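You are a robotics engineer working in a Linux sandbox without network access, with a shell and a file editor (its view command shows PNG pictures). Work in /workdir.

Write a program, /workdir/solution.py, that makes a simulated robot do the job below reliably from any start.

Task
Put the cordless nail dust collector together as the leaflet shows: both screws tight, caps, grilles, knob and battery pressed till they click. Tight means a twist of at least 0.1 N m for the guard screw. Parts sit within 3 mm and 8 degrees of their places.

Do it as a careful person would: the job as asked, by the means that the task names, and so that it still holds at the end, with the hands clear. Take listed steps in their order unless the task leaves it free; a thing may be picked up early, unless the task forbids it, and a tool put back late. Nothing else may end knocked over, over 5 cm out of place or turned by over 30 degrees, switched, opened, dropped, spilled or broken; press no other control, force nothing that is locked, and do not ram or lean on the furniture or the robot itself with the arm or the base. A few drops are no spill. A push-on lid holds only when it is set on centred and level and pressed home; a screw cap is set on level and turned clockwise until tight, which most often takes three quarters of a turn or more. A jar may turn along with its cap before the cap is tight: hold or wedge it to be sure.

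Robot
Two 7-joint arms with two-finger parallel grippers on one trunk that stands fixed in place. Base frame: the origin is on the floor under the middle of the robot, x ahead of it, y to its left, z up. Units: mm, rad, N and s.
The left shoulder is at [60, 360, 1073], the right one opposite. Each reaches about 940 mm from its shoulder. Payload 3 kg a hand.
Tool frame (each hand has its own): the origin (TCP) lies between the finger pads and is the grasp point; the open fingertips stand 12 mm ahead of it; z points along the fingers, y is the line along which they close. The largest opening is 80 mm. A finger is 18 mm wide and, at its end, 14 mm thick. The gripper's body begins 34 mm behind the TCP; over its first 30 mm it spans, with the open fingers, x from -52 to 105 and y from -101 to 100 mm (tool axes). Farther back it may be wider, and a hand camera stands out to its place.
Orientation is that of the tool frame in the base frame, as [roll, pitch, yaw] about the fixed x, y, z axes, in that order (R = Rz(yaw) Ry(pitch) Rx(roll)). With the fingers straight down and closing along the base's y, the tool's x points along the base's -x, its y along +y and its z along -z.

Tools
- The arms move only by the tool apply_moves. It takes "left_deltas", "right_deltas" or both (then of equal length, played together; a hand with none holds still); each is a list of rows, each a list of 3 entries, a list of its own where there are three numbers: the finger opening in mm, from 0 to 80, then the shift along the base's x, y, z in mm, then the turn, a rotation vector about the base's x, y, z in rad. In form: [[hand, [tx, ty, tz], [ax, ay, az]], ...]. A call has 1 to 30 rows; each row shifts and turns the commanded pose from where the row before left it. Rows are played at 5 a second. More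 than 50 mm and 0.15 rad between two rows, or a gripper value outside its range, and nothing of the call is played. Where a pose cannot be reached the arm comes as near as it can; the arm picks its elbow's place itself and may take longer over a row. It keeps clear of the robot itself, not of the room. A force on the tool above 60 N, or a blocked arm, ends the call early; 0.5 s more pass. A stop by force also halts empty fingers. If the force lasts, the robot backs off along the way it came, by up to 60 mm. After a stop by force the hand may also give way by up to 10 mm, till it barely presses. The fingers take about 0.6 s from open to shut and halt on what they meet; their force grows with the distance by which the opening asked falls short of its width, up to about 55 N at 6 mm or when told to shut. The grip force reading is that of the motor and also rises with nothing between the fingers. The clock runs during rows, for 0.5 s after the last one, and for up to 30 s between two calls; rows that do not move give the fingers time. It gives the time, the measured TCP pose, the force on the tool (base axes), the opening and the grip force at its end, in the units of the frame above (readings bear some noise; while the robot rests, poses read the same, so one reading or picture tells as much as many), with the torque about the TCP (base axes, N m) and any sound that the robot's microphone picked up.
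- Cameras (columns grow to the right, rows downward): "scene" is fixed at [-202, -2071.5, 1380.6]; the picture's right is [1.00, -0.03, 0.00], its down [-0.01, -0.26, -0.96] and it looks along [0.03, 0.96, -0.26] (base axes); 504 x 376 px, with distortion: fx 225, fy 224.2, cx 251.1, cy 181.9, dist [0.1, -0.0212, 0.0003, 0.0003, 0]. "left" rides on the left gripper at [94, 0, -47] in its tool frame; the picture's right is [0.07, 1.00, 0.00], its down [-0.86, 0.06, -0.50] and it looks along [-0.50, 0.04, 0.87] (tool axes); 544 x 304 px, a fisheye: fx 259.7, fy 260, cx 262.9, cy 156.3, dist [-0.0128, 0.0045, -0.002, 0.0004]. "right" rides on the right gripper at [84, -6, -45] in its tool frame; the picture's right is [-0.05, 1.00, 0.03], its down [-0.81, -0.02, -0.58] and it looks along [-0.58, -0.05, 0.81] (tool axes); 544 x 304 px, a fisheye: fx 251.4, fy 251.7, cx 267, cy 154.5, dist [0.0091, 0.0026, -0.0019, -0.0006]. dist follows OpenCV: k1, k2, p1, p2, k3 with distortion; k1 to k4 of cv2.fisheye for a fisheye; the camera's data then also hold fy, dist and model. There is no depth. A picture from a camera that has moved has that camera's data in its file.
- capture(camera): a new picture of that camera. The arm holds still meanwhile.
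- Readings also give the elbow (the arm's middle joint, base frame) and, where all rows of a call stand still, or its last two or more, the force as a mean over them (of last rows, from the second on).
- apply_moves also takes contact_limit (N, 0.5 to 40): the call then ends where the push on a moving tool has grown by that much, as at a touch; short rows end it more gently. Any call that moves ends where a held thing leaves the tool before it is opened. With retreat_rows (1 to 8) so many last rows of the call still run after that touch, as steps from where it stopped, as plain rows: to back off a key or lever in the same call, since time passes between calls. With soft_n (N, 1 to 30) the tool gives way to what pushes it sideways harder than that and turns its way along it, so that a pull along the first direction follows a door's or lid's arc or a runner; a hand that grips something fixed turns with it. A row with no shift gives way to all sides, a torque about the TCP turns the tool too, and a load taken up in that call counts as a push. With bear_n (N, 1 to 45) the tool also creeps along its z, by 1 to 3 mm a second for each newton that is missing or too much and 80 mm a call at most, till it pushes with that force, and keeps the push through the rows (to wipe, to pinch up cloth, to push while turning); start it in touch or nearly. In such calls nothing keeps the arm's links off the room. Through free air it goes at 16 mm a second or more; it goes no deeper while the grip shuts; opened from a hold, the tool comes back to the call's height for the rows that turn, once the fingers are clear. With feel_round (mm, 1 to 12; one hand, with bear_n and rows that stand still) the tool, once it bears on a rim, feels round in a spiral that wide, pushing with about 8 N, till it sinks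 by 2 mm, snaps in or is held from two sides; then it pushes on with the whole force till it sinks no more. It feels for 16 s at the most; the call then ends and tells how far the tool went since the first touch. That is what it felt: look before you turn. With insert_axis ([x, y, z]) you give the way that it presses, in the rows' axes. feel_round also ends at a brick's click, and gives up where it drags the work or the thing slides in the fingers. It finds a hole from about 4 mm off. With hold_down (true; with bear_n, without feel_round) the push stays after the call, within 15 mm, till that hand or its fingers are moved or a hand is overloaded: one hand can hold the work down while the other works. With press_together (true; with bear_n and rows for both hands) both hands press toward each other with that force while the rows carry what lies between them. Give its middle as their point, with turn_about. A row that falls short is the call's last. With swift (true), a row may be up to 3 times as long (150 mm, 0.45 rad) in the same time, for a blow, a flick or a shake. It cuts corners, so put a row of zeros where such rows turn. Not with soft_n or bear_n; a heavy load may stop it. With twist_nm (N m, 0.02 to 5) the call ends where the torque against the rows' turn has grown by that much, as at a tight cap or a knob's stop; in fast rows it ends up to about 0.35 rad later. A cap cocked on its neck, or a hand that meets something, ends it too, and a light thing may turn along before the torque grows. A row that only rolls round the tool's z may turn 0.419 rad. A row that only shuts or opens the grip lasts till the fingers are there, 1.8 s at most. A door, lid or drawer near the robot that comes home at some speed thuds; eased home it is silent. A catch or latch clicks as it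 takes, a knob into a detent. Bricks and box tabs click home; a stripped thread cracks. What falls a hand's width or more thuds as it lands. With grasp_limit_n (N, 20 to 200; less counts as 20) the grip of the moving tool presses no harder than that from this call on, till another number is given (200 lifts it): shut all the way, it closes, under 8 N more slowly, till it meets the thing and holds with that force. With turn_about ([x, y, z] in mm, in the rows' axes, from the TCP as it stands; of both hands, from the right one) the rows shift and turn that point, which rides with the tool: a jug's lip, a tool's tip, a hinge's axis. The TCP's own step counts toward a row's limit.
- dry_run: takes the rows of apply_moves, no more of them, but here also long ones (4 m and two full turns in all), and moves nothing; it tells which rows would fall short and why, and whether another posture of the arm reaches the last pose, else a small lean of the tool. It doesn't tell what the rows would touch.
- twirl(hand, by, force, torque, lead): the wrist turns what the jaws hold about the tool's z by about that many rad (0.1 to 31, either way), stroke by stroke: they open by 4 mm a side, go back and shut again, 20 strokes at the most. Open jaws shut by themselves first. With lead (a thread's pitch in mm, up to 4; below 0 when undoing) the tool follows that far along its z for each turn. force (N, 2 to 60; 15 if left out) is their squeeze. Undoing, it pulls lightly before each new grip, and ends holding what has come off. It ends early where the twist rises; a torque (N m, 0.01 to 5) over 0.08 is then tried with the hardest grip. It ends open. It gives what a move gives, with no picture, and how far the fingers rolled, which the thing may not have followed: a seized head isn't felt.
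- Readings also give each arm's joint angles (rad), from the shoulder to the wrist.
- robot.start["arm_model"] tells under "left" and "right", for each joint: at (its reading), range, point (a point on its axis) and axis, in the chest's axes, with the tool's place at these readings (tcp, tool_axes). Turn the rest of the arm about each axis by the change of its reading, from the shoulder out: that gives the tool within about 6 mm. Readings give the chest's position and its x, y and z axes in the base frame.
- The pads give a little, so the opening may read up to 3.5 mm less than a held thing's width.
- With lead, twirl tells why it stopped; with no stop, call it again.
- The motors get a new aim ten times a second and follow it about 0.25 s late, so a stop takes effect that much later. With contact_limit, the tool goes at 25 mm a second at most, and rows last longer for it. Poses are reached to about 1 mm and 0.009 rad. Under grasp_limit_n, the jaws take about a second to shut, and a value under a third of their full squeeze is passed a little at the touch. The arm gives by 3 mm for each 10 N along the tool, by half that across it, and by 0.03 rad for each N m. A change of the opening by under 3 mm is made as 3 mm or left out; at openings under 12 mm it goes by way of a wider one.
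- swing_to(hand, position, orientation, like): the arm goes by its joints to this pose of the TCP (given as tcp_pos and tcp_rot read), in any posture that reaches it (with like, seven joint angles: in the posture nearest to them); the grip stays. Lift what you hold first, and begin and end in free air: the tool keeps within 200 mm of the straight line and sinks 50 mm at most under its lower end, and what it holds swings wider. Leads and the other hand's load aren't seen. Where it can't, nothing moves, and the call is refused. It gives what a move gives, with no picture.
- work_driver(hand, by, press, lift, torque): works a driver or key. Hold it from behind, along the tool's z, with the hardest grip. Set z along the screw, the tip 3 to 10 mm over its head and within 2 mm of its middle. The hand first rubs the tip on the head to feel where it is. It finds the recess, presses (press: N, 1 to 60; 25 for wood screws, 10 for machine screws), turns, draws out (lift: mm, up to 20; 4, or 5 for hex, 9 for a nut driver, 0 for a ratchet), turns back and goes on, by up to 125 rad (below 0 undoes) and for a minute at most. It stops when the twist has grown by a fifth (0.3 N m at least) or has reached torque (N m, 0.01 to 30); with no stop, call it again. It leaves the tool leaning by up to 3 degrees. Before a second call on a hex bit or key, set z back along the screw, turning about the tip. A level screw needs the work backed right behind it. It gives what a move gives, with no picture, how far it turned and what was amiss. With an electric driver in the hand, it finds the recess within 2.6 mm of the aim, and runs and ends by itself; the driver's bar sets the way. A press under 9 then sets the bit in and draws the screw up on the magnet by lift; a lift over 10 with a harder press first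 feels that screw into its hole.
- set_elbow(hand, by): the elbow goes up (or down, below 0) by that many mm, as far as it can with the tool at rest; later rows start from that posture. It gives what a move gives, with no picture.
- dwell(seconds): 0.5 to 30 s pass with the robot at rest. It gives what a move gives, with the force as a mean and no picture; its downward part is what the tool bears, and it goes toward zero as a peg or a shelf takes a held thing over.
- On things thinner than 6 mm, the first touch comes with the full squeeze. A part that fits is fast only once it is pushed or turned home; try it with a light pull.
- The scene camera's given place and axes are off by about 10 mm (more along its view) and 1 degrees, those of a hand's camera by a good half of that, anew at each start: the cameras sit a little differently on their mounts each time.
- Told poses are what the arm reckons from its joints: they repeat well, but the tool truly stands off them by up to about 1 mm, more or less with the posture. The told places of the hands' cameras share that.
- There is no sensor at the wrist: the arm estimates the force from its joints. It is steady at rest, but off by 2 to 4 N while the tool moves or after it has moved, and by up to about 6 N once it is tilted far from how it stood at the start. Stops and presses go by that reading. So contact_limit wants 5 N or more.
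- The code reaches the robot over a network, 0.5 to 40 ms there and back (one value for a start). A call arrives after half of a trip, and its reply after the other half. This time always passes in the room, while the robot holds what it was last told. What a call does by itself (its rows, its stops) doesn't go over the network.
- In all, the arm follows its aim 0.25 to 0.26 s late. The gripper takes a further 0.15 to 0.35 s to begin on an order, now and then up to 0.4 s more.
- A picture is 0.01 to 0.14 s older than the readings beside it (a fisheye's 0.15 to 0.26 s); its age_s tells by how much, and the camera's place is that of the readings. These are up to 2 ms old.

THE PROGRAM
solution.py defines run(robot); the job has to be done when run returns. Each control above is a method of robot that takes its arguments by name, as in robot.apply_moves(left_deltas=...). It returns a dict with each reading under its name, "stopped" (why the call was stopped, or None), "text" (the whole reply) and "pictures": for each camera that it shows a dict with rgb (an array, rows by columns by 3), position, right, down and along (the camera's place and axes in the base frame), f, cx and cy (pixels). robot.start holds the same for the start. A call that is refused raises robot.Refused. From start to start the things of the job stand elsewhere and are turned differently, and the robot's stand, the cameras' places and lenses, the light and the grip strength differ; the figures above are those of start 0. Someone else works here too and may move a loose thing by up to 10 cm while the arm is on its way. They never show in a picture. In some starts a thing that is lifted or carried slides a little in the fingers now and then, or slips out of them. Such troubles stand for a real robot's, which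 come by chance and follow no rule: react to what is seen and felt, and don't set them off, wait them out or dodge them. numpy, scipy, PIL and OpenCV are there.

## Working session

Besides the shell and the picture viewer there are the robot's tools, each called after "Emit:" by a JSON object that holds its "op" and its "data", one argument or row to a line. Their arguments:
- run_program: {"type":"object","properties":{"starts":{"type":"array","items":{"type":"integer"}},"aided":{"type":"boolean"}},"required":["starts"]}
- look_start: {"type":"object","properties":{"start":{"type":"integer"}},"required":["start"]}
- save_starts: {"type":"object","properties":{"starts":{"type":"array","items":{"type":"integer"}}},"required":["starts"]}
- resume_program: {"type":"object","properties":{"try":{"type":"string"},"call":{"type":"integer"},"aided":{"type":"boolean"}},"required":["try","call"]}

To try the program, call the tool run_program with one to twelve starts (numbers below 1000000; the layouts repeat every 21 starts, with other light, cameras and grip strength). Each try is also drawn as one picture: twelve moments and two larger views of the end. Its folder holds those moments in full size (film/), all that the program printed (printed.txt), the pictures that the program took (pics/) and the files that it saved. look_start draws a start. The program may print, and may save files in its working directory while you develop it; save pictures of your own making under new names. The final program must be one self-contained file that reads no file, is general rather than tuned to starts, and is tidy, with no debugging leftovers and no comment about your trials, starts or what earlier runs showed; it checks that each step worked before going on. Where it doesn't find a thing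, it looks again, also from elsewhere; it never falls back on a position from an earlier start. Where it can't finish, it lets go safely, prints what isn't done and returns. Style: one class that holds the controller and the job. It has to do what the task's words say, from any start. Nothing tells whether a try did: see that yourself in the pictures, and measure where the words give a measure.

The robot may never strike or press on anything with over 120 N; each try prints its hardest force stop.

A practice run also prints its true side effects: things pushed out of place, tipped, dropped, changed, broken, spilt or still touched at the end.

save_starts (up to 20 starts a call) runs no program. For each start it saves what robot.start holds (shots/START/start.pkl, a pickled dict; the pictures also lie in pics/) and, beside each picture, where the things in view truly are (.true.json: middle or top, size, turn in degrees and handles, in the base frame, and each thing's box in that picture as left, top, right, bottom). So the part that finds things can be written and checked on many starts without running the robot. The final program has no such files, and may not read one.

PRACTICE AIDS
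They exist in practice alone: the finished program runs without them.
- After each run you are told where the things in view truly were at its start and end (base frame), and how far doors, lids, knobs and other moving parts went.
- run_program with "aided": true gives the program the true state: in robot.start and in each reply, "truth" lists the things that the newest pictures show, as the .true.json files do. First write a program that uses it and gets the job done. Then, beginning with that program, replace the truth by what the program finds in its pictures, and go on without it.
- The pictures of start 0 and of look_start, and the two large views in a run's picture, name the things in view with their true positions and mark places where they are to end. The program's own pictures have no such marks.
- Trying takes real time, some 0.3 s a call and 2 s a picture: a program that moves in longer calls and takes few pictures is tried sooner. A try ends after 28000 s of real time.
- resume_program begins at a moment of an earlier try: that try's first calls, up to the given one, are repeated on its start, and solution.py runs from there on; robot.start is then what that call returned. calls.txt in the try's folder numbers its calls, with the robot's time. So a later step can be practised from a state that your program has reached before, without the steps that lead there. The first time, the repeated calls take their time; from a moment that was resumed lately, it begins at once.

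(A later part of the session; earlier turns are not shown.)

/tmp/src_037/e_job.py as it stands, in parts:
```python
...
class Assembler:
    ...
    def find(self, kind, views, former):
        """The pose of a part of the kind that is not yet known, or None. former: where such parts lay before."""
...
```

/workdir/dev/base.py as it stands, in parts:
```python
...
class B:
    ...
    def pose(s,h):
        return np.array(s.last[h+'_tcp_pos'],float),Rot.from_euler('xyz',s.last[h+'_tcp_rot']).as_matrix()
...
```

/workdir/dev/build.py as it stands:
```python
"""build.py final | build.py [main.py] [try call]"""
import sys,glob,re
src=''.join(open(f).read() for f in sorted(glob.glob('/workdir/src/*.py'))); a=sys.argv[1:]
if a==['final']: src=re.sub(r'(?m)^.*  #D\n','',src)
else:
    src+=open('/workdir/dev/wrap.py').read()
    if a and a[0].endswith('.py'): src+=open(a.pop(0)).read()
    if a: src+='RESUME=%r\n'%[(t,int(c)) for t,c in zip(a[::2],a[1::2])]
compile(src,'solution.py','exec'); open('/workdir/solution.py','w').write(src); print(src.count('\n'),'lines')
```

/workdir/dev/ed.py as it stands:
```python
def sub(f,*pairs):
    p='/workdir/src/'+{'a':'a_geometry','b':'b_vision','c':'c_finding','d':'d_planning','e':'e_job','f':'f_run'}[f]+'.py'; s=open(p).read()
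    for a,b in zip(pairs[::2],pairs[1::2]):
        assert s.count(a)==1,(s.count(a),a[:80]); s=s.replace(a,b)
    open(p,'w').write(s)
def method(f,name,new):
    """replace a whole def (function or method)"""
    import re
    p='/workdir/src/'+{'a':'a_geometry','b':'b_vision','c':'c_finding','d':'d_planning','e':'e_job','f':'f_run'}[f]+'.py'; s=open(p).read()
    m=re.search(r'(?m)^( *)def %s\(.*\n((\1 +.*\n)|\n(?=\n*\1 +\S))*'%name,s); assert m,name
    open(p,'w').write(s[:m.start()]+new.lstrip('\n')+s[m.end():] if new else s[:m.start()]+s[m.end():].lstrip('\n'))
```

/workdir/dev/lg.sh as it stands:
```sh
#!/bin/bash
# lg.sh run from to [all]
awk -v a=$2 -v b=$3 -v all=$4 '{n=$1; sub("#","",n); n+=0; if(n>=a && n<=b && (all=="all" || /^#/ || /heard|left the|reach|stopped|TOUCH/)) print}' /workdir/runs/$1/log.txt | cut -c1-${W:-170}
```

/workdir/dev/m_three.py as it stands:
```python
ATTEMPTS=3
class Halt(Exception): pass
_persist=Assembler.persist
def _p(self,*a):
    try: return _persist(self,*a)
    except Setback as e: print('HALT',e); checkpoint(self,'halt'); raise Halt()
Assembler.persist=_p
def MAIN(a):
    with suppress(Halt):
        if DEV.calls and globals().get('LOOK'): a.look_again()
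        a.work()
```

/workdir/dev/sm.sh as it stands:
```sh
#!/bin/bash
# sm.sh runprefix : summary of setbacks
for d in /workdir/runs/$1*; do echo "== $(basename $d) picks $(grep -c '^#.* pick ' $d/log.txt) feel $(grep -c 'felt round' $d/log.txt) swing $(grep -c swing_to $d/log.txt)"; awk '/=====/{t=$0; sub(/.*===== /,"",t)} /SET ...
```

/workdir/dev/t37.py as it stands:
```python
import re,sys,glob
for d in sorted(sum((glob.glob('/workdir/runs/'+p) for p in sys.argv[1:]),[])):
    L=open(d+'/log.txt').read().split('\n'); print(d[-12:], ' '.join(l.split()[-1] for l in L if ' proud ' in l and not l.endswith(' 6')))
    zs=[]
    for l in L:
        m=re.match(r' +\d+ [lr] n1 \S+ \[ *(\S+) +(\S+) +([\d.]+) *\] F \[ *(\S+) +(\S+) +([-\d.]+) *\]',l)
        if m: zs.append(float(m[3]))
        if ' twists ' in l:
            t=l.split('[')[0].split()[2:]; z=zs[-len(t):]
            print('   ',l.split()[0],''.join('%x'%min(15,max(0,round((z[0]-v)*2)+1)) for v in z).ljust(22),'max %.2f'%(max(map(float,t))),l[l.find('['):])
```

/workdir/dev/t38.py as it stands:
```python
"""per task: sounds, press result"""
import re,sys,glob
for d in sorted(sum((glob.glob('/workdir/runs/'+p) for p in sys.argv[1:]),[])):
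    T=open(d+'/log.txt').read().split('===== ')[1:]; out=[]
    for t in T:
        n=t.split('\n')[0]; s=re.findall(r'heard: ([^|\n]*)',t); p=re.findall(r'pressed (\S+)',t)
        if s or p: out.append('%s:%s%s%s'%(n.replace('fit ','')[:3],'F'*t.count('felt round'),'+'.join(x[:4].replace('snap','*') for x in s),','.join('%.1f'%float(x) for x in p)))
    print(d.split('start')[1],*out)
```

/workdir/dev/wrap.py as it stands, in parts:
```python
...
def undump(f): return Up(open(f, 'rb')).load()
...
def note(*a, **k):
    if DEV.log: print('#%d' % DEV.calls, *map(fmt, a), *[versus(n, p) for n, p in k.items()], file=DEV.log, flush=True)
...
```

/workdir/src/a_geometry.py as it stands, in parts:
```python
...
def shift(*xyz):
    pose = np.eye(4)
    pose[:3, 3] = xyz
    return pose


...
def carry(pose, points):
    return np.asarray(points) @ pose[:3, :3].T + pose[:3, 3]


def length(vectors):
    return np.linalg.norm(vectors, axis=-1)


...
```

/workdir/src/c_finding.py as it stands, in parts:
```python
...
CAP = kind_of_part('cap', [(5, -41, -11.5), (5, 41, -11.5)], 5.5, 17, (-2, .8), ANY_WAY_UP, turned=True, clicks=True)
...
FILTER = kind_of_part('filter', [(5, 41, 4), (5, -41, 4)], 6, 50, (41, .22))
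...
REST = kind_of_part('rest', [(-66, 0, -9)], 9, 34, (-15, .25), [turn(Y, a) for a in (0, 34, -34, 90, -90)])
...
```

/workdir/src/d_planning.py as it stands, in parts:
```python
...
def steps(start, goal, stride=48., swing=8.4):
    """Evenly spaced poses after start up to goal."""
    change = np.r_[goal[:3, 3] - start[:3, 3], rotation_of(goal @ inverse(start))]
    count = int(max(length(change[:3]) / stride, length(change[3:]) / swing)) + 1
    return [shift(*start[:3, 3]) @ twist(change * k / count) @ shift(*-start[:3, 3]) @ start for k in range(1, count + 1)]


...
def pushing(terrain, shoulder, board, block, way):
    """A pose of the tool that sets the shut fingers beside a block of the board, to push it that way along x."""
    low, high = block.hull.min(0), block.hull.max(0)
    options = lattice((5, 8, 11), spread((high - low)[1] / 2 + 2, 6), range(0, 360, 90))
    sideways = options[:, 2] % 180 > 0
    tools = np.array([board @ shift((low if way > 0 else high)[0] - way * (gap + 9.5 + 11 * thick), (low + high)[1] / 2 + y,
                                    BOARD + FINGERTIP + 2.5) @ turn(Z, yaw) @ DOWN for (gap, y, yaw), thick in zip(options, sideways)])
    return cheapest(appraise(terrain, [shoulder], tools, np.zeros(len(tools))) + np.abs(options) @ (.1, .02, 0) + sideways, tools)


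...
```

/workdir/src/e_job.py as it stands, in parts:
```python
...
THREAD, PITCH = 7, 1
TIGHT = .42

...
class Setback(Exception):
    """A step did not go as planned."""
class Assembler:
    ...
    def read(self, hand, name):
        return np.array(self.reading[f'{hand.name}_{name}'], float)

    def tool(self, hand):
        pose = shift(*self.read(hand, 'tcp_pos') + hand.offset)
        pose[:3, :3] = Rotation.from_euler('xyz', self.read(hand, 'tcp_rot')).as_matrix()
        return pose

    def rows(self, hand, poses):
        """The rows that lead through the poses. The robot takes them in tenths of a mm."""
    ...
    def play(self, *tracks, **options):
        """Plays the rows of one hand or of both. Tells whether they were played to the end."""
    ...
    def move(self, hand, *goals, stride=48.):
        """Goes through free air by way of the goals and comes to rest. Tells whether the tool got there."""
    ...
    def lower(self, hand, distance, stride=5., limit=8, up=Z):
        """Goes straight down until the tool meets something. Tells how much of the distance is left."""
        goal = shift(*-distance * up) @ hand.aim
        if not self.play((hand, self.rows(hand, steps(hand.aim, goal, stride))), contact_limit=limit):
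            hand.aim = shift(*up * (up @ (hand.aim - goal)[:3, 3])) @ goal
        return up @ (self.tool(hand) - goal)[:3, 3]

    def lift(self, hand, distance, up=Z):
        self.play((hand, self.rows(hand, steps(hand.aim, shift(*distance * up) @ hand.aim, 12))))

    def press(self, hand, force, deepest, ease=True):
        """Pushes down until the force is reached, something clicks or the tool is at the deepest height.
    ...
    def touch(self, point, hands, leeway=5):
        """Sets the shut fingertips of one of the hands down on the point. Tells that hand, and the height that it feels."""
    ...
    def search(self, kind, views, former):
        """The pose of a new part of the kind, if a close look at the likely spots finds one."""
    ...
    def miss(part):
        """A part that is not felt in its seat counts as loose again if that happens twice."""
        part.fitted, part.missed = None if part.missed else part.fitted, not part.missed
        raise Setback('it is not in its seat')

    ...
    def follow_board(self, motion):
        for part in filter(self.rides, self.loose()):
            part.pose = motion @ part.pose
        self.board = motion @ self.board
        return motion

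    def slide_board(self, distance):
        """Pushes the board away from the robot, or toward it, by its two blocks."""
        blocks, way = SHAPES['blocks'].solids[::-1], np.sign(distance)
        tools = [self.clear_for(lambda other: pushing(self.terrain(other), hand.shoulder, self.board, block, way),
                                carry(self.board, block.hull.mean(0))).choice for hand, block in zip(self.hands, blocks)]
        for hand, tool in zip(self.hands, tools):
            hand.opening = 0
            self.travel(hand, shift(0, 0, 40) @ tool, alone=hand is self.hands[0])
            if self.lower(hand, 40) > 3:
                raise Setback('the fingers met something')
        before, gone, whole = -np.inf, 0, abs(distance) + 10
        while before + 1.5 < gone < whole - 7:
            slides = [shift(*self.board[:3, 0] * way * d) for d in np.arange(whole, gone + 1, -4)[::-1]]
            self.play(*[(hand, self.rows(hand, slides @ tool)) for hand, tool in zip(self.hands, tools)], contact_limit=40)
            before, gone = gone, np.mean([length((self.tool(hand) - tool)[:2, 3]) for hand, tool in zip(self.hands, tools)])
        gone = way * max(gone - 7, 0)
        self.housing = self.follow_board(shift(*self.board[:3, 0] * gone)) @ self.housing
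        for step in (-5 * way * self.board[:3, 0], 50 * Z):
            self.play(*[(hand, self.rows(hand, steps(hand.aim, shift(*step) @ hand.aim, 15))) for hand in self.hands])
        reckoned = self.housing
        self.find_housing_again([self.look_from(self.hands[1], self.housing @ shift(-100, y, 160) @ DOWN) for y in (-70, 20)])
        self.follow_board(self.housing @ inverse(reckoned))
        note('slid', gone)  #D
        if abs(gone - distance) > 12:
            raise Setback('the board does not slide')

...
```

```bash
cd /workdir && cat > /tmp/e.py <<'E'
exec(open('/workdir/dev/ed.py').read())
method('e', 'press_home', '''    def unclicked(self, kind):
        return kind.clicks and self.sounds[-1:] not in (['snap'], ['click'])

    def press_home(self, part):
        """Presses the part down from above, and feels and listens whether it is home."""
        kind, top = part.kind, carry(self.housing @ part.seat, part.kind.height * Z)
        hand, level = self.touch(top, self.hands, kind.entry)
        proud = level - top[2]
        home = self.tool(hand)[2, 3] - proud
        if self.unclicked(kind) or kind in (FILTER, REST):
            proud = self.press(hand, 54 if kind.clicks else 30, home - 5) - home
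        if proud > 1:
            proud = self.press(hand, 30 if kind is CAP else 48, home + .3) - home
        note('pressed', proud, self.sounds)  #D
        self.move(hand, shift(0, 0, 30) @ hand.aim)
        if not -4.5 < proud < max(kind.entry - 2, 2):
            self.miss(part)
        if proud > 2:
            raise Setback('it stands proud')
        if self.unclicked(kind):
            raise Setback('it has not clicked')
''')
E
python3 /tmp/e.py; python3 dev/build.py dev/m_three.py
```

```text
2030 lines
```

Emit:
{"op": "run_program", "data": {
  "starts": [27,22,23,24,25,28,29],
  "aided": true
}}

```text
start 27: the program ran to its end; ended at 1408 s after 747 calls; force stops 0; side effects: none; picture: runs/047_start27/film.png
truly, at the start (base frame, mm): fan guard middle [797.0, 142.0, 752.0], turned 85.0 degrees; fan wheel middle [717.0, 307.0, 749.0], turned 20.0 degrees; filter cartridge middle [808.0, -310.0, 750.0], turned -176.0 degrees; fan wheel middle [561.0, 3.0, 749.0], turned -66.0 degrees; filter cartridge middle [787.0, -422.0, 750.0], turned -79.0 degrees; wrist rest middle [563.0, 181.0, 757.0], turned 94.0 degrees; filter grille middle [817.0, -501.0, 746.0], turned -96.0 degrees; hub cap middle [577.0, -184.0, 745.0], turned -154.0 degrees; guard screw middle [744.0, -513.0, 744.0], turned -2.0 degrees; filter grille middle [698.0, -564.0, 746.0], turned 49.0 degrees; speed knob middle [720.0, -316.0, 748.0], turned 159.0 degrees; battery pack middle [786.0, -565.0, 750.0], turned 164.0 degrees; dust collector housing middle [714.0, -130.0, 767.0], turned -91.0 degrees
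truly, at the end (base frame, mm): fan guard middle [721.0, -130.0, 794.0], turned 89.0 degrees; filter cartridge middle [719.0, -171.0, 796.0], turned 89.0 degrees; filter cartridge middle [721.0, -89.0, 796.0], turned -91.0 degrees; wrist rest middle [649.0, -129.0, 790.0], turned 89.0 degrees; guard screw middle [718.0, -225.0, 783.0], turned -2.0 degrees; filter grille middle [719.0, -171.0, 804.0], turned -91.0 degrees; filter grille middle [721.0, -89.0, 804.0], turned 89.0 degrees; speed knob middle [786.0, -62.0, 791.0], turned 129.0 degrees; battery pack middle [783.0, -172.0, 781.0], turned 88.0 degrees; cross screwdriver middle [590.0, -419.0, 756.0], turned -92.0 degrees
sim 1408 real 2457 cpu 250 calls 747 rss 533

start 22: the program ran to its end; ended at 1631 s after 850 calls; force stops 1, the hardest at 60 N; side effects: none; picture: runs/047_start22/film.png
truly, at the start (base frame, mm): fan guard middle [860.0, 271.0, 750.0], turned -123.0 degrees; fan wheel middle [556.0, 253.0, 747.0], turned 111.0 degrees; filter cartridge middle [757.0, -220.0, 748.0], turned -153.0 degrees; fan wheel middle [682.0, 238.0, 747.0], turned -47.0 degrees; filter cartridge middle [855.0, -329.0, 748.0], turned -129.0 degrees; wrist rest middle [607.0, 134.0, 755.0], turned -14.0 degrees; hub cap middle [846.0, 79.0, 743.0], turned -95.0 degrees; guard screw middle [601.0, -142.0, 742.0], turned -93.0 degrees; filter grille middle [824.0, -488.0, 742.0], turned -156.0 degrees; hub cap middle [692.0, 328.0, 743.0], turned 121.0 degrees; guard screw middle [525.0, -63.0, 730.0], turned -62.0 degrees; filter grille middle [700.0, -453.0, 744.0], turned 2.0 degrees; speed knob middle [668.0, -312.0, 746.0], turned -41.0 degrees; battery pack middle [841.0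, -163.0, 748.0], turned -99.0 degrees; cross screwdriver middle [600.0, -332.0, 754.0], turned -89.0 degrees; dust collector housing middle [717.0, -41.0, 765.0], turned -89.0 degrees
truly, at the end (base frame, mm): fan guard middle [722.0, -41.0, 792.0], turned -90.0 degrees; filter cartridge middle [723.0, -83.0, 794.0], turned 90.0 degrees; filter cartridge middle [722.0, 0.0, 794.0], turned -90.0 degrees; wrist rest middle [651.0, -41.0, 788.0], turned -90.0 degrees; guard screw middle [723.0, -135.0, 781.0], turned -108.0 degrees; filter grille middle [723.0, -83.0, 803.0], turned -90.0 degrees; guard screw middle [722.0, 53.0, 781.0], turned -113.0 degrees; filter grille middle [722.0, 0.0, 803.0], turned -90.0 degrees; speed knob middle [786.0, 29.0, 789.0], turned -60.0 degrees; battery pack middle [786.0, -81.0, 779.0], turned 91.0 degrees; cross screwdriver middle [602.0, -334.0, 754.0], turned -89.0 degrees
sim 1631 real 2895 cpu 352 calls 850 rss 536

start 23: the program ran to its end; ended at 1309 s after 726 calls; force stops 0; side effects: none; picture: runs/047_start23/film.png
truly, at the start (base frame, mm): fan guard middle [912.0, 233.0, 745.0], turned 89.0 degrees; fan wheel middle [752.0, 213.0, 742.0], turned -79.0 degrees; filter cartridge middle [804.0, -314.0, 742.0], turned 156.0 degrees; fan wheel middle [593.0, 6.0, 742.0], turned -178.0 degrees; filter cartridge middle [790.0, -474.0, 742.0], turned 145.0 degrees; wrist rest middle [683.0, 131.0, 751.0], turned -172.0 degrees; hub cap middle [564.0, -122.0, 726.0], turned -45.0 degrees; guard screw middle [872.0, -425.0, 737.0], turned -56.0 degrees; filter grille middle [835.0, -568.0, 738.0], turned 40.0 degrees; hub cap middle [847.0, 227.0, 738.0], turned -51.0 degrees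; guard screw middle [647.0, -272.0, 737.0], turned -160.0 degrees; filter grille middle [662.0, -511.0, 738.0], turned 46.0 degrees; speed knob middle [570.0, -257.0, 741.0], turned -154.0 degrees; battery pack middle [709.0, -409.0, 756.0], turned 40.0 degrees; cross screwdriver middle [598.0, -403.0, 748.0], turned -96.0 degrees; dust collector housing middle [747.0, -127.0, 759.0], turned -96.0 degrees
truly, at the end (base frame, mm): fan guard middle [747.0, -126.0, 787.0], turned 85.0 degrees; filter cartridge middle [743.0, -167.0, 788.0], turned -95.0 degrees; filter cartridge middle [751.0, -84.0, 788.0], turned -95.0 degrees; wrist rest middle [675.0, -119.0, 782.0], turned 85.0 degrees; guard screw middle [754.0, -32.0, 775.0], turned 106.0 degrees; filter grille middle [751.0, -84.0, 797.0], turned 86.0 degrees; guard screw middle [739.0, -219.0, 775.0], turned -93.0 degrees; filter grille middle [743.0, -167.0, 797.0], turned 85.0 degrees; speed knob middle [816.0, -61.0, 784.0], turned -170.0 degrees; battery pack middle [807.0, -170.0, 774.0], turned 85.0 degrees; cross screwdriver middle [599.0, -405.0, 748.0], turned -95.0 degrees
sim 1309 real 2394 cpu 223 calls 726 rss 515

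start 24: the program ran to its end; ended at 1546 s after 804 calls; force stops 0; side effects: none; picture: runs/047_start24/film.png
truly, at the start (base frame, mm): fan guard middle [829.0, 135.0, 749.0], turned 89.0 degrees; fan wheel middle [708.0, 255.0, 746.0], turned -27.0 degrees; filter cartridge middle [816.0, -457.0, 747.0], turned -66.0 degrees; fan wheel middle [731.0, 170.0, 746.0], turned 7.0 degrees; filter cartridge middle [670.0, -454.0, 747.0], turned -174.0 degrees; wrist rest middle [623.0, 182.0, 756.0], turned 125.0 degrees; hub cap middle [582.0, 73.0, 742.0], turned -62.0 degrees; guard screw middle [863.0, -102.0, 742.0], turned 31.0 degrees; filter grille middle [888.0, -542.0, 743.0], turned -93.0 degrees; hub cap middle [635.0, -303.0, 742.0], turned -128.0 degrees; guard screw middle [583.0, -81.0, 742.0], turned -7.0 degrees; filter grille middle [808.0, -337.0, 743.0], turned -125.0 degrees; speed knob middle [583.0, -50.0, 745.0], turned -144.0 degrees; battery pack middle [588.0, -261.0, 747.0], turned 166.0 degrees; cross screwdriver middle [611.0, -434.0, 753.0], turned -90.0 degrees; dust collector housing middle [731.0, -144.0, 764.0], turned -90.0 degrees
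truly, at the end (base frame, mm): fan guard middle [737.0, -148.0, 791.0], turned 89.0 degrees; filter cartridge middle [736.0, -188.0, 793.0], turned -91.0 degrees; filter cartridge middle [738.0, -107.0, 793.0], turned -91.0 degrees; wrist rest middle [665.0, -146.0, 787.0], turned 89.0 degrees; guard screw middle [738.0, -53.0, 780.0], turned 27.0 degrees; filter grille middle [736.0, -188.0, 802.0], turned -91.0 degrees; guard screw middle [735.0, -241.0, 780.0], turned -126.0 degrees; filter grille middle [738.0, -107.0, 802.0], turned -91.0 degrees; speed knob middle [802.0, -78.0, 788.0], turned -112.0 degrees; battery pack middle [800.0, -188.0, 778.0], turned -91.0 degrees; cross screwdriver middle [608.0, -437.0, 753.0], turned -91.0 degrees
sim 1546 real 2696 cpu 316 calls 804 rss 532

start 25: the program ran to its end; ended at 1600 s after 825 calls; force stops 0; side effects: none; picture: runs/047_start25/film.png
truly, at the start (base frame, mm): fan guard middle [859.0, 193.0, 751.0], turned -69.0 degrees; fan wheel middle [659.0, 290.0, 748.0], turned 146.0 degrees; filter cartridge middle [841.0, -332.0, 749.0], turned 27.0 degrees; fan wheel middle [577.0, 27.0, 748.0], turned -9.0 degrees; filter cartridge middle [821.0, -425.0, 749.0], turned 81.0 degrees; wrist rest middle [583.0, 198.0, 756.0], turned 80.0 degrees; hub cap middle [575.0, -86.0, 744.0], turned -113.0 degrees; filter grille middle [839.0, -522.0, 745.0], turned 163.0 degrees; hub cap middle [728.0, 240.0, 744.0], turned 120.0 degrees; filter grille middle [647.0, -557.0, 745.0], turned 18.0 degrees; speed knob middle [882.0, -39.0, 747.0], turned 137.0 degrees; battery pack middle [726.0, -435.0, 749.0], turned -102.0 degrees; dust collector housing middle [733.0, -132.0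, 766.0], turned -92.0 degrees; cross screwdriver middle [603.0, -418.0, 755.0], turned -92.0 degrees; dust collector board middle [728.0, -132.0, 741.0], turned -92.0 degrees
truly, at the end (base frame, mm): fan guard middle [735.0, -130.0, 793.0], turned -94.0 degrees; filter cartridge middle [739.0, -89.0, 795.0], turned 86.0 degrees; filter cartridge middle [732.0, -171.0, 795.0], turned 86.0 degrees; wrist rest middle [664.0, -125.0, 789.0], turned 86.0 degrees; guard screw middle [728.0, -223.0, 782.0], turned -140.0 degrees; filter grille middle [739.0, -89.0, 804.0], turned 86.0 degrees; guard screw middle [742.0, -36.0, 782.0], turned 50.0 degrees; filter grille middle [732.0, -171.0, 804.0], turned -94.0 degrees; speed knob middle [804.0, -64.0, 790.0], turned 115.0 degrees; battery pack middle [796.0, -174.0, 780.0], turned 86.0 degrees; cross screwdriver middle [601.0, -415.0, 755.0], turned -93.0 degrees
sim 1600 real 2857 cpu 389 calls 825 rss 539

start 28: the program ran to its end; ended at 1823 s after 925 calls; force stops 0; side effects: none; picture: runs/047_start28/film.png
truly, at the start (base frame, mm): fan guard middle [829.0, 283.0, 742.0], turned 128.0 degrees; fan wheel middle [688.0, 317.0, 739.0], turned -173.0 degrees; filter cartridge middle [838.0, -253.0, 740.0], turned -109.0 degrees; fan wheel middle [707.0, 224.0, 739.0], turned 7.0 degrees; filter cartridge middle [812.0, -385.0, 740.0], turned -34.0 degrees; wrist rest middle [552.0, 250.0, 741.0], turned 102.0 degrees; hub cap middle [599.0, -27.0, 735.0], turned -106.0 degrees; guard screw middle [587.0, -90.0, 734.0], turned 50.0 degrees; filter grille middle [813.0, -481.0, 735.0], turned -85.0 degrees; hub cap middle [702.0, 88.0, 735.0], turned 120.0 degrees; filter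 grille middle [692.0, -457.0, 735.0], turned -8.0 degrees; speed knob middle [641.0, -392.0, 738.0], turned 106.0 degrees; battery pack middle [584.0, -210.0, 740.0], turned -180.0 degrees; cross screwdriver middle [602.0, -369.0, 745.0], turned -90.0 degrees; dust collector housing middle [723.0, -80.0, 756.0], turned -90.0 degrees; dust collector board middle [718.0, -80.0, 732.0], turned -90.0 degrees
truly, at the end (base frame, mm): fan guard middle [664.0, -80.0, 784.0], turned 90.0 degrees; filter cartridge middle [664.0, -38.0, 786.0], turned -90.0 degrees; filter cartridge middle [664.0, -120.0, 786.0], turned 90.0 degrees; wrist rest middle [592.0, -79.0, 779.0], turned 90.0 degrees; guard screw middle [664.0, 14.0, 772.0], turned 2.0 degrees; filter grille middle [664.0, -120.0, 794.0], turned -90.0 degrees; guard screw middle [663.0, -174.0, 772.0], turned -119.0 degrees; filter grille middle [664.0, -38.0, 794.0], turned -91.0 degrees; speed knob middle [728.0, -10.0, 781.0], turned 141.0 degrees; battery pack middle [727.0, -120.0, 771.0], turned 90.0 degrees; dust collector housing middle [659.0, -80.0, 756.0], turned -90.0 degrees; dust collector board middle [654.0, -80.0, 732.0], turned -90.0 degrees; cross screwdriver middle [541.0, -372.0, 745.0], turned -90.0 degrees
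HALT the board does not slide
sim 1823 real 3123 cpu 399 calls 925 rss 532

start 29: the program ran to its end; ended at 1274 s after 729 calls; force stops 0; side effects: none; picture: runs/047_start29/film.png
truly, at the start (base frame, mm): fan guard middle [826.0, 236.0, 745.0], turned 95.0 degrees; fan wheel middle [723.0, 353.0, 742.0], turned -59.0 degrees; filter cartridge middle [780.0, -247.0, 743.0], turned 6.0 degrees; fan wheel middle [682.0, 198.0, 742.0], turned 34.0 degrees; filter cartridge middle [910.0, -347.0, 739.0], turned 8.0 degrees; wrist rest middle [611.0, 241.0, 751.0], turned 91.0 degrees; hub cap middle [791.0, 86.0, 738.0], turned -168.0 degrees; guard screw middle [672.0, -344.0, 737.0], turned -158.0 degrees; filter grille middle [873.0, -478.0, 738.0], turned -146.0 degrees; hub cap middle [660.0, 274.0, 738.0], turned 22.0 degrees; guard screw middle [702.0, -377.0, 737.0], turned -43.0 degrees; filter grille middle [730.0, -501.0, 738.0], turned -170.0 degrees; speed knob middle [844.0, -59.0, 741.0], turned -6.0 degrees; battery pack middle [784.0, -357.0, 743.0], turned -84.0 degrees; dust collector housing middle [729.0, -67.0, 759.0], turned -89.0 degrees; dust collector board middle [724.0, -67.0, 735.0], turned -89.0 degrees
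truly, at the end (base frame, mm): fan guard middle [733.0, -67.0, 787.0], turned 91.0 degrees; filter cartridge middle [732.0, -27.0, 789.0], turned -88.0 degrees; filter cartridge middle [734.0, -108.0, 789.0], turned -88.0 degrees; wrist rest middle [661.0, -69.0, 782.0], turned 91.0 degrees; guard screw middle [735.0, -161.0, 775.0], turned -84.0 degrees; filter grille middle [734.0, -108.0, 797.0], turned 91.0 degrees; guard screw middle [730.0, 27.0, 775.0], turned 96.0 degrees; filter grille middle [732.0, -27.0, 797.0], turned 92.0 degrees; speed knob middle [795.0, 4.0, 784.0], turned 48.0 degrees; battery pack middle [797.0, -106.0, 774.0], turned 91.0 degrees; cross screwdriver middle [620.0, -361.0, 748.0], turned -88.0 degrees
sim 1274 real 2356 cpu 194 calls 729 rss 532
```

```bash
cd /workdir; dev/sm.sh 047; python3 dev/t37.py '047*'; python3 dev/t38.py '047*'
```

```text
== 047_start22 picks 22 feel 1 swing 0
[fit screw 2] #305 SETBACK the grip missed
[fit grille 1] #609 SETBACK it slipped out of the fingers
== 047_start23 picks 18 feel 2 swing 0
== 047_start24 picks 20 feel 2 swing 0
[fit screw 1] #196 SETBACK it slipped out of the fingers
[fit grille 2] #602 SETBACK it slipped out of the fingers
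== 047_start25 picks 18 feel 0 swing 1
[fit screw 2] #322 SETBACK the grip missed
== 047_start27 picks 18 feel 4 swing 1
[fit screw 2] #273 SETBACK it is no longer there
== 047_start28 picks 22 feel 3 swing 0
[draw the board nearer] #55 SETBACK it slipped out of the fingers
[fit grille 1] #593 SETBACK it slipped out of the fingers
[fit battery 1] #691 SETBACK it slipped out of the fingers
[push the board back] #857 SETBACK the board does not slide
[push the board back] #891 SETBACK the board does not slide
[push the board back] #925 SETBACK the board does not slide
== 047_start29 picks 18 feel 4 swing 0
/047_start22 0.60 0.40 -0.03
    #478 1111222221112244444    max 0.44 [-0.1  0.7  0.9  2.   1.  -0.1 -1.5]
    #508 112222222344444333     max 0.49 [-0.6  0.4  1.   2.2  1.4  0.3 -2.1]
/047_start23 -0.03 -0.23
    #424 111113333333           max 0.77 [-0.3  0.3  0.4  2.1  1.1  0.8 -2.1]
    #448 1113333333             max 0.64 [-0.1  0.6  0.5  1.7  0.8  0.8 -1.9]
/047_start24 0.11 -0.09
    #459 1122222211112334444    max 0.44 [-1.2  0.8  1.3  2.5  0.1 -0.3 -1.1]
    #478 12444444               max 0.38 [-0.7  1.2  1.3  1.8 -0.2  0.9 -1.5]
/047_start25 0.09 0.19
    #491 112222211114444444444  max 0.36 [ 0.3  0.5  0.4  1.8  2.3 -0.  -2.5]
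    #506 111                    max 0.53 [-0.   0.8  0.4  1.4  0.5  1.4 -2.1]
    #537 111111111111333333333  max 0.32 [-0.1  0.2  0.4  2.1  2.3  0.1 -2.5]
    #569 111114455544444445666  max 0.61 [-0.2  0.3  0.5  2.2  2.2  0.1 -2.5]
/047_start27 -0.06 -0.16
    #450 112222122222233333     max 0.52 [-0.7  0.8  1.2  2.3 -0.2 -0.1 -0.8]
    #474 111111333333           max 0.37 [-1.3  1.   1.4  2.3 -0.3  0.4 -1.2]
/047_start28 0.28 0.05
    #478 111111133333333333     max 0.65 [-0.1  0.3  0.4  2.1  1.8  0.4 -2.3]
    #502 111111111111           max 1.07 [-0.   0.6  0.5  1.8  1.2  0.5 -2. ]
/047_start29 0.25 -0.14
    #414 1111111113             max 0.27 [-0.1  0.4  0.2  1.9  1.   1.  -2.1]
    #437 11111111333            max 0.52 [ 0.1  0.6  0.4  1.8  1.   0.6 -1.9]
22 cap:*-0.1 cap:*0.3 gua:0.4 fil:-0.6 fil:-0.8 gri:*-0.7 gri:F*-0.8 bat:*-0.0 kno:*-0.9 res:0.4
23 cap:F*-0.0 cap:*0.1 gua:0.0 fil:-0.8 fil:-0.7 gri:*-0.9 gri:*-0.8 bat:*0.1 kno:F*-0.9 res:0.0
24 cap:*-0.4 cap:*-0.2 gua:0.0 fil:-0.6 fil:-0.5 gri:F*-0.4 gri:*-0.5 bat:*0.0 kno:F*-0.8 res:-0.3
25 cap:*-0.2 cap:*-0.5 gua:-0.3 fil:-0.4 fil:-0.5 gri:*0.5 gri:*0.3 bat:*-0.1 kno:*-0.8 res:-0.0
27 cap:F*0.1 cap:*-0.4 gua:0.3 fil:-1.0 fil:F-0.8 gri:*-0.6 gri:F*-0.5 bat:*-0.2 kno:F*-1.1 res:-0.4
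28 cap:*-0.4 cap:*-0.5 gua:0.3 fil:-0.6 fil:-0.5 gri:F*-0.1 gri:*-0.3 bat:*0.1 kno:F*-0.6 res:F0.3
29 cap:*-0.1 cap:F*-0.5 gua:0.1 fil:-0.5 fil:-0.9 gri:F*-0.7 gri:F*-0.5 bat:*-0.2 kno:F*-0.6 res:-0.1
```

```bash
cd /workdir && awk '/===== push the board/{p=1} p' runs/047_start28/log.txt | head -20 | cut -c1-210; grep -E "slid |draw " runs/047_start28/log.txt | cut -c1-150; grep -B4 -A2 "passed its limit" runs/047_start22/log.txt | cut -c1-170
```

```text
#844 ===== push the board back
  845 l n17 t1628/2887 [518.1 229.9 784.8] F [ 3. -2. -1.] M0.03 w0.0/34 
  846 l n9 t1630/2889 [518.5 229.7 745.3] F [ 1. -0.  0.] M-0.01 w0.0/34 conta=8 
  847 r n12 t1633/2891 [ 582.6 -284.3  784.7] F [-1.  1. -0.] M0.03 w0.0/39 
  848 r n9 t1635/2893 [ 583.2 -284.4  744.6] F [-0.  1.  1.] M0.09 w0.0/39 conta=8 
  849 l n19 t1637/2898 [527.  230.2 745.3] F [-6.  1.  3.] M-0.10 w0.0/35 conta=40 TOUCH8
  850 l n17 t1639/2905 [527.  229.9 744.8] F [-5.  2.  1.] M-0.09 w0.0/35 conta=40 TOUCH6
  851 l n1 t1640/2906 [524.4 230.3 744.6] F [ 1.  0. -1.] M-0.16 w0.0/34 
  852 l n4 t1641/2907 [523.6 229.6 794.7] F [ 2. -1. -2.] M-0.12 w0.0/34 
  853 l n13 t1644/2910 [ 602.2  519.6 1010.6] F [ 2. -0. -2.] M-0.12 w0.0/35 
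  854 r n10 t1647/2912 [ 560.7 -147.   933.3] F [ 0. -1. -0.] M0.06 w80.0/0 
  856 r n7 t1649/2915 [561.3 -56.7 932.9] F [ 0. -2. -0.] M-0.24 w80.0/0 
#857 housing 5 0.80 [-1.3 -1.5 -0.3 -0.  -0.   0.2] housing@[659. -80. 756.] err[0.6 0.1 0.2] t0/0
#857 slid 1.87
#857 SETBACK the board does not slide
  858 r n14 t1653/2920 [ 563.2 -440.7  927.7] F [ 0.  1. -1.] M-0.07 w80.0/0 
  860 r n10 t1656/2922 [ 563.6 -191.5  907.3] F [ 1.  1. -1.] M-0.12 w80.0/0 
  862 r n18 t1660/2926 [ 658.9 -134.9  902.1] F [-2.  0. -1.] M0.03 w80.0/0 
  864 r n16 t1664/2930 [ 739.7 -191.4  901.9] F [-1.  1. -0.] M0.00 w80.0/0 
  866 r n10 t1666/2932 [ 726.3 -441.2  917.1] F [-0.  1. -2.] M-0.03 w80.0/0 
#43 ===== draw the board nearer
#43 draw 70 [49.  29.6 22.9 19.8 18.7 19.  22.  24.7] rest
#85 draw 70 [49.  25.5 18.8 15.7 14.5 14.9 17.9 20.6]
#115 slid -65.45
#857 slid 1.87
#891 slid 1.89
#925 slid 1.81
  198 l n3 t444/885 [631.9  56.2 812.1] F [-0. -0.  2.] M-0.08 w9.7/40 
#199 held 0.97 62 [0. 0. 0.] [ 0. -0.  0.] screw@[631.  51. 797.] err[ 0.5 -0.9 -0.8] t0/7
#199 housing 5 0.72 [-0.2 -0.2 -0.7  0.1  0.  -0.1] housing@[627. -43. 765.] err[ 0.3 -0.8 -0.4] t0/0
  200 l n2 t446/888 [632.   56.3 809.7] F [ 1. -1.  2.] M-0.13 w9.7/40 
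  201 l n5 t447/892 [632.1  56.8 802.2] F [ 1. -1.  3.] M0.02 w9.7/40 conta=7 |stopped in row 5 (left hand): the force on the tool passed its limit at 60 N (the readings 
#201 lowered [ 0.3  0.5 -0.2] of 4.00
  202 l n2 t448/895 [631.1  56.5 802.4] F [ 0. -1.  3.] M-0.02 w17.7/0 
```

```bash
cd /workdir && cat > dev/t39.py <<'E'
"""how far the driver truly turned each screw"""
exec(open('/workdir/dev/off.py').read())
for d in sorted(sum((glob.glob('/workdir/runs/'+p) for p in sys.argv[1:]),[])):
    log=open(d+'/log.txt').read(); m=re.search(r'#(\d+) ===== tighten',log)
    if not m: continue
    seq={1:[],-1:[]}; first=int(re.search(r'#(\d+) ===== fit screw 2',log)[1])
    for f in sorted(glob.glob(d+'/v*.pk')):
        c=int(f[-7:-3])
        if c<first: continue
        v,s=undump(f); g=[t for t in v['truth'] if t['name']=='fan guard']
        for t in v['truth']:
            if t['name']=='guard screw' and g:
                k=[k for k in t if 'turn' in k or 'yaw' in k][0]; y=int(np.sign(t['centre'][1]-g[0]['centre'][1])); a=(t[k]-g[0][k])%360
                if (y>0 or c>int(m[1])) and (not seq[y] or abs((seq[y][-1]-a+180)%360-180)>1.5): seq[y].append(a)
    print(d.split('/')[-1],*[(np.diff(s)%360).astype(int) for s in seq.values()],end=';  ')
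E
python3 dev/t39.py '04[2-7]*'; echo; W=170 dev/lg.sh 047_start28 100 116 all; grep -h "twists" runs/047_start29/log.txt runs/046_start13/log.txt| cut -c1-140
```

```text
042_start16 [ 50 310  50 310  50 358] [343];  042_start2 [348] [348];  042_start21 [357] [];  042_start7 [336] [348];  043_start1 [] [];  043_start10 [339] [348];  043_start12 [339] [335];  043_start14 [356] [340];  043_start20 [194 166 194 166 194 336] [338];  043_start8 [327] [357];  043_start9 [] [340];  045_start15 [340] [260 288 342 297];  045_start17 [358] [349];  045_start19 [351] [309 280 261 279 330 299 280 310];  045_start3 [266  94 266  94 266  94 348] [271 269 312];  046_start11 [2] [351];  046_start13 [] [320];  046_start14 [352] [352];  046_start18 [311] [320];  046_start42 [338] [344];  046_start5 [342] [322];  046_start6 [ 89 271  89 271  89] [];  047_start22 [347] [330];  047_start23 [346] [347];  047_start24 [267  93 267  93 267  93 343] [345];  047_start25 [324] [332];  047_start27 [174 186 174 186 174 186 174 186 174 186 174 186 174 186 174 186 174 186 174 186 174 186 174 186 174 186 174 186 174 350] [344];  047_start28 [310] [320];  047_start29 [357] [2];  
  100 l n2 t298/676 [788.4 131.6 760.9] F [ 2. -0. -3.] M-0.02 w31.2/0 
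  101 l n2 t299/677 [787.8 131.6 783.7] F [ 2. -1. -1.] M0.01 w31.2/0 
  102 l n10 t302/680 [645.7 229.8 785.1] F [ 1. -1.  0.] M0.09 w0.0/37 
  103 l n9 t304/681 [645.8 229.5 745.1] F [ 1. -0. -1.] M0.16 w0.0/36 conta=8 
  104 r n13 t308/684 [ 707.1 -284.8  785.2] F [-0.  1.  0.] M-0.01 w0.0/39 
  105 r n9 t311/686 [ 707.5 -285.1  744.9] F [ 0.  1. -0.] M0.01 w0.0/39 conta=8 
  106 l n20 t315/708 [582.1 230.  746.1] F [ 1. -1. -1.] M-0.14 w0.0/37 conta=40 TOUCH20
  107 l n5 t317/714 [573.2 230.4 745.2] F [18. -1. -6.] M-0.08 w0.0/37 conta=40 
  108 l n2 t318/718 [573.2 230.4 745.2] F [18. -1. -5.] M-0.09 w0.0/37 conta=40 
  109 l n1 t318/722 [573.2 230.3 745.1] F [ 5.  0. -1.] M-0.11 w0.0/37 
  110 l n4 t320/726 [571.  229.9 794.1] F [ 2. -0. -1.] M-0.07 w0.0/37 
  111 l n13 t323/729 [ 600.9  519.4 1009.2] F [ 2. -2. -1.] M-0.08 w0.0/37 
  112 r n10 t326/731 [ 556.9 -149.7  932. ] F [-0.  0. -1.] M0.04 w79.5/0 
  114 r n7 t328/733 [557.6 -59.8 931.6] F [-0. -1.  0.] M-0.18 w79.5/0 
#115 housing 5 0.87 [ 0.9  0.2 -0.1  0.   0.   0. ] housing@[658. -80. 756.] err[0.4 0.2 0.5] t0/0
#115 slid -65.45
#115 ===== make room
#115 hemmed? rest 0.02 0.02
#115 hemmed? battery 0.06 0.06
#115 hemmed? filter 0.00 0.00
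#115 hemmed? screw 5.33 5.53
#115 hemmed? screw 1.03 1.03
#115 ===== fit fan 1
#115 plan fan 0.46 left 3 direct <[641. 225. 753.] [-9. -4.] -64> <[ 663. -120.  765.] [-6. -8.] -40>
#115 plan fan 0.47 left 3 direct <[623. 319. 753.] [-9. -3.] -70> <[ 663. -120.  765.] [-6. -8.] -40>
  116 r n16 t335/743 [ 599.6 -520.4 1009.9] F [-2.  2.  0.] M-0.03 w79.5/0 
#414 twists -0.13 -0.26 -0.11 -0.19 -0.25 -0.19 0.11 0.07 -0.14 0.27 [-0.1  0.4  0.2  1.9  1.   1.  -2.1]
#437 twists -0.26 -0.04 -0.29 -0.02 -0.18 -0.04 0.13 -0.08 -0.03 0.13 0.52 [ 0.1  0.6  0.4  1.8  1.   0.6 -1.9]
#453 twists 0.07 0.23 0.24 0.42 0.42 0.41 0.62 0.55 0.79 [-0.1  0.4  0.1  2.   1.   1.1 -2.2]
#484 twists 0.15 -0.15 -0.15 -0.14 -0.23 -0.11 -0.05 -0.13 -0.17 -0.11 -0.12 -0.04 -0.03 -0.06 0.03 0.02 0.01 -0.02 0.40 [ 0.2  0.4  0.4  1.
```

```bash
cd /workdir && python3 - <<'E'
import re,glob,numpy as np
np.set_printoptions(precision=2,suppress=True,linewidth=170)
R=[];N=[]
for d in sorted(glob.glob('runs/04[2-7]*')):
    L=open(d+'/log.txt').read().split('\n')
    for i,l in enumerate(L):
        if ' twists ' in l:
            t=np.array(l.split('[')[0].split()[2:],float)
            if len(t)>12: N+=list(np.diff(t[:8]))
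            if 'eased' in L[i-1] and len(t)>7:
                b=np.median(t[:-3]); R.append(np.r_[t[-6:]-b,float(L[i-1].split()[-1])-b])
                if '047' in d: print(d[14:],R[-1])
R=np.array(R); print(len(R),R.mean(0),R.std(0)); print('noise',np.std(N)/2**.5, np.mean(N))
E
grep -h "twists" runs/034*/log.txt runs/035*/log.txt | cut -c1-200 | head; sed -n 1,30p runs/034_start4/log.txt | cut -c1-10 | wc -l
```

```text
22 [-0.15 -0.05  0.11  0.27  0.15  0.51  0.01]
22 [0.2  0.2  0.22 0.19 0.38 0.57 0.  ]
23 [-0.03  0.15  0.12  0.4   0.5   0.65  0.37]
23 [-0.15  0.06  0.23  0.33  0.42  0.58  0.25]
24 [ 0.07 -0.15  0.21  0.38  0.1   0.45  0.11]
24 [-0.02 -0.1   0.29  0.23  0.22  0.43  0.08]
25 [ 0.01 -0.1   0.05  0.32  0.03  0.68  0.15]
27 [ 0.    0.07  0.02  0.16  0.13  0.54 -0.24]
27 [-0.06  0.03  0.17  0.18  0.29  0.43 -0.05]
28 [ 0.03  0.12  0.18  0.17  0.39  0.5  -0.35]
28 [ 0.08  0.05  0.18  0.21  0.23  0.65 -0.32]
29 [-0.06  0.    0.3   0.26  0.05  0.46  0.19]
29 [ 0.02  0.19 -0.02  0.03  0.19  0.58  0.03]
43 [ 0.01  0.07  0.14  0.21  0.26  0.51 -0.05] [0.15 0.13 0.15 0.14 0.13 0.07 0.18]
noise 0.07868234837935238 -0.0032522796352583584
30
```

```bash
cd /workdir && for d in runs/04[3-7]*; do echo -n "${d:14}: "; grep "conta=40" $d/log.txt | sed -E 's/.* (n[0-9]+) .*F \[ *([-0-9]+)\..*conta=40 ?\|?(TOUCH[0-9]*)?.*/\1,\2\3/' | tr '\n' ' '; echo -n "| "; done
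```

```text
1: n25,8 n25,-8 | 10: n20,9 n19,-0TOUCH9 n15,-0TOUCH6 n13,-0TOUCH6 n12,1TOUCH6 n10,0TOUCH6 n8,-4TOUCH8 n3,-16 | 11: n25,9 | 12: n25,11 n24,-12 | 14: n25,12 | 15: n25,8 | 20: n30,6 n30,-4 | 3: n15,9 | 42: | 5: | 8: n20,8 n20,-12 | 9: | 10: | 8: | 11: n25,19 n2,18 | 14: n25,12 | 15: n25,8 n25,-4 | 17: n20,5 n20,-5 | 19: n25,6 n25,-10 | 3: n25,7 n25,-13 | 42: | 5: n25,9 | 11: n25,10 n24,-13 | 13: n25,9 n25,-9 | 14: n25,9 n24,-10 | 18: | 42: | 5: n25,6 n25,-12 | 6: n30,15 n2,15 | 22: n25,4 n25,-7 | 23: n25,11 n23,-1TOUCH9 n18,-2TOUCH15 n8,-16 | 24: n25,9 n24,-9 | 25: n25,12 n24,-13 | 27: n30,4 n30,-3 | 28: n20,1TOUCH20 n5,18 n2,18 n19,-6TOUCH8 n17,-5TOUCH6 n19,-4TOUCH8 n17,-5TOUCH6 n19,-4TOUCH8 n17,-6TOUCH6 | 29: n20,8 n20,-13 | 
```

```bash
cd /workdir && cat > /tmp/e.py <<'E'
exec(open('/workdir/dev/ed.py').read())
sub('e', """        before, gone, whole = -np.inf, 0, abs(distance) + 10
        while before + 1.5 < gone < whole - 7:
            slides = [shift(*self.board[:3, 0] * way * d) for d in np.arange(whole, gone + 1, -4)[::-1]]
            self.play(*[(hand, self.rows(hand, slides @ tool)) for hand, tool in zip(self.hands, tools)], contact_limit=40)
            before, gone = gone, np.mean([length((self.tool(hand) - tool)[:2, 3]) for hand, tool in zip(self.hands, tools)])
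        gone = way * max(gone - 7, 0)
        self.housing = self.follow_board(shift(*self.board[:3, 0] * gone)) @ self.housing
        for step in (-5 * way * self.board[:3, 0], 50 * Z):
            self.play(*[(hand, self.rows(hand, steps(hand.aim, shift(*step) @ hand.aim, 15))) for hand in self.hands])
""", """        gone = way * max(self.shove(way * self.board[:3, 0], abs(distance) + 7) - 7, 0)
        self.housing = self.follow_board(shift(*self.board[:3, 0] * gone)) @ self.housing
        for step in (-4 * way * self.board[:3, 0], 50 * Z):
            self.play(*[(hand, self.rows(hand, steps(hand.aim, shift(*step) @ self.tool(hand), 15))) for hand in self.hands])
""", """    def slide_board(self, distance):""", '''    def shove(self, direction, distance):
        """Pushes with both hands, stopping short of a hard push. Tells how far they got."""
        starts, aimed, gone, push = [hand.aim for hand in self.hands], 0, 0, 0
        while gone < distance - 1 and push < 52 and aimed < distance + 30:
            aimed += min((56 - push) / 3, distance + 1 - gone)
            self.play(*[(hand, self.rows(hand, steps(hand.aim, shift(*aimed * direction) @ start, 4)))
                        for hand, start in zip(self.hands, starts)])
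            gone = np.mean([(self.tool(hand) - start)[:3, 3] @ direction for hand, start in zip(self.hands, starts)])
            push = max(length(self.read(hand, 'ft_force') - hand.unloaded) for hand in self.hands)
        return gone

    def slide_board(self, distance):''', "TIGHT = .42", "FIRM, TIGHT = .46, .3")
method('e', 'drive', '''    def torque_at(self, hand, tool):
        """Takes the tool to the pose. Tells the torque about the vertical, in N m; each reading is rather noisy."""
        self.play((hand, self.rows(hand, steps(hand.aim, tool))))
        return self.read(hand, 'moment')[2]

    def drive(self, hand, stroke):
        """Sets the screwdriver into the screw, makes the stroke and turns back. Tells whether the screw came tight."""
        self.move(hand, shift(0, 0, 14) @ stroke[0])
        self.lower(hand, 22, stride=2, limit=6)
        self.press(hand, 12, stroke[0][2, 3] - 8, ease=False)
        pressed, passed = shift(*(hand.aim - stroke[0])[:3, 3]), [stroke[0]]
        torques = [self.torque_at(hand, hand.aim) for _ in range(4)]
        for tool in (tool for ends in itertools.pairwise(stroke) for tool in steps(*ends)):
            torques.append(self.torque_at(hand, pressed @ tool))
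            passed.append(tool)
            if np.mean(torques[-3:]) - np.convolve(torques[-18:], [.25] * 4, 'valid').min() > FIRM or self.reading['stopped']:
                break
        self.torque_at(hand, pressed @ steps(passed[-1], passed[-2], swing=3)[0])
        self.lift(hand, 14)
        free = [self.torque_at(hand, shift(0, 0, 4) @ hand.aim) for _ in range(4)]
        note('twists', ' '.join('%.2f' % t for t in torques), self.read(hand, 'joint angles'), 'free %.2f' % np.mean(free), 'net %.2f' % (np.mean(torques[-3:]) - np.mean(free)))  #D
        self.move(hand, *shift(0, 0, 24) @ passed[::-1])
        return np.mean(torques[-3:]) - np.mean(free) > TIGHT
''')
sub('d', "+ np.abs(options) @ (.1, .02, 0) + sideways, tools)", "+ .1 * options[:, 0] + .02 * lopsided + sideways, tools)",
 "    sideways = options[:, 2] % 180 > 0\n", "    sideways, lopsided = options[:, 2] % 180 > 0, np.abs(np.abs(options[:, 1] + (low + high)[1] / 2) - 238)\n")
E
python3 /tmp/e.py; python3 - <<'E'
s=open('/workdir/dev/t37.py').read()
s=s.replace("z=zs[-len(t):]","z=zs[-len(t)-5:-5][3:]").replace("'max %.2f'%(max(map(float,t))),l[l.find('['):])","l[l.find('net'):])")
open('/workdir/dev/t37.py','w').write(s)
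E
W=150 dev/lg.sh 047_start22 296 306 all;  W=150 dev/lg.sh 047_start25 314 323 all
```

```text
  297 l n6 t621/1197 [ 457.1 -172.3  806.2] F [ 1. -0.  1.] M-0.03 w80.0/0 
#298 inspect 0.58 screw@[ 510. -141.  746.] err[-2.1  3.3  4.2] t180/74
#298 plan screw 12.72 right 84 [  76. -375.  -33.] <[ 503. -140.  755.] [ -5. -48.] 174> <[ 708. -415.  754.] [28.  0.] 91>
  299 l n22 t631/1208 [ 599.   519.7 1009.8] F [-0. -0.  1.] M0.06 w80.0/0 
  300 r n30 t638/1213 [ 502.6 -139.8  786.2] F [ 0. -1.  1.] M0.13 w18.8/0 
#301 pick screw right <[ 503. -140.  755.] [ -5. -48.] 174> 0.48 62 [0.4 0.  0. ] screw@[ 510. -141.  746.] err[-2.1  3.3  4.2] t180/74
  302 r n7 t640/1215 [ 502.7 -140.5  754.7] F [ 0. -1.  0.] M0.17 w18.8/0 conta=8 
  303 r n2 t642/1217 [ 502.7 -140.6  754.7] F [ 1. -1.  0.] M0.15 w2.7/40 grasp=200 
  304 r n2 t643/1219 [ 502.7 -140.6  754.7] F [ 0. -1.  0.] M0.14 w15.8/0 
  305 r n2 t644/1219 [ 503.1 -139.8  778.3] F [ 0. -0. -2.] M0.15 w15.8/0 
#305 SETBACK the grip missed
  306 r n30 t650/1224 [ 536.4 -403.5  936.1] F [-1. -0. -1.] M0.04 w79.8/0 
  315 r n6 t709/1351 [ 637.1 -459.4  817.7] F [-0.  2. -0.] M-0.02 w80.0/0 
#316 inspect 0.46 screw@[ 593. -453.  746.] err[-0.3 -1.5  2.2] t48/74
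#316 plan screw 11.66 right 13 [-56. 295. -40.] <[ 595. -452.  757.] [ 7. 14.] -20> <[602. 157. 754.] [13.  7.] 118>
  317 r n11 t724/1370 [ 594.9 -453.4  789.3] F [ 1.  1. -1.] M0.07 w21.0/0 
#318 pick screw right <[ 595. -452.  757.] [ 7. 14.] -20> 0.51 57 [-0.4  1.6  0. ] screw@[ 593. -453.  746.] err[-0.3 -1.5  2.2] t48/74
  319 r n7 t726/1372 [ 594.7 -451.9  756.8] F [-0.  2.  0.] M0.22 w21.0/0 conta=8 
  320 r n2 t727/1375 [ 595.3 -451.9  758.6] F [1. 1. 4.] M0.15 w2.8/49 grasp=200 
  321 r n2 t729/1379 [ 595.3 -451.9  758.5] F [ 2.  0. -1.] M0.15 w15.8/0 
  322 r n2 t730/1380 [ 594.1 -452.9  780.5] F [-0.  1. -1.] M-0.07 w15.8/0 
#322 SETBACK the grip missed
  323 r n10 t732/1382 [ 537.8 -485.   936.4] F [-1.  2. -0.] M0.07 w80.0/0 
```

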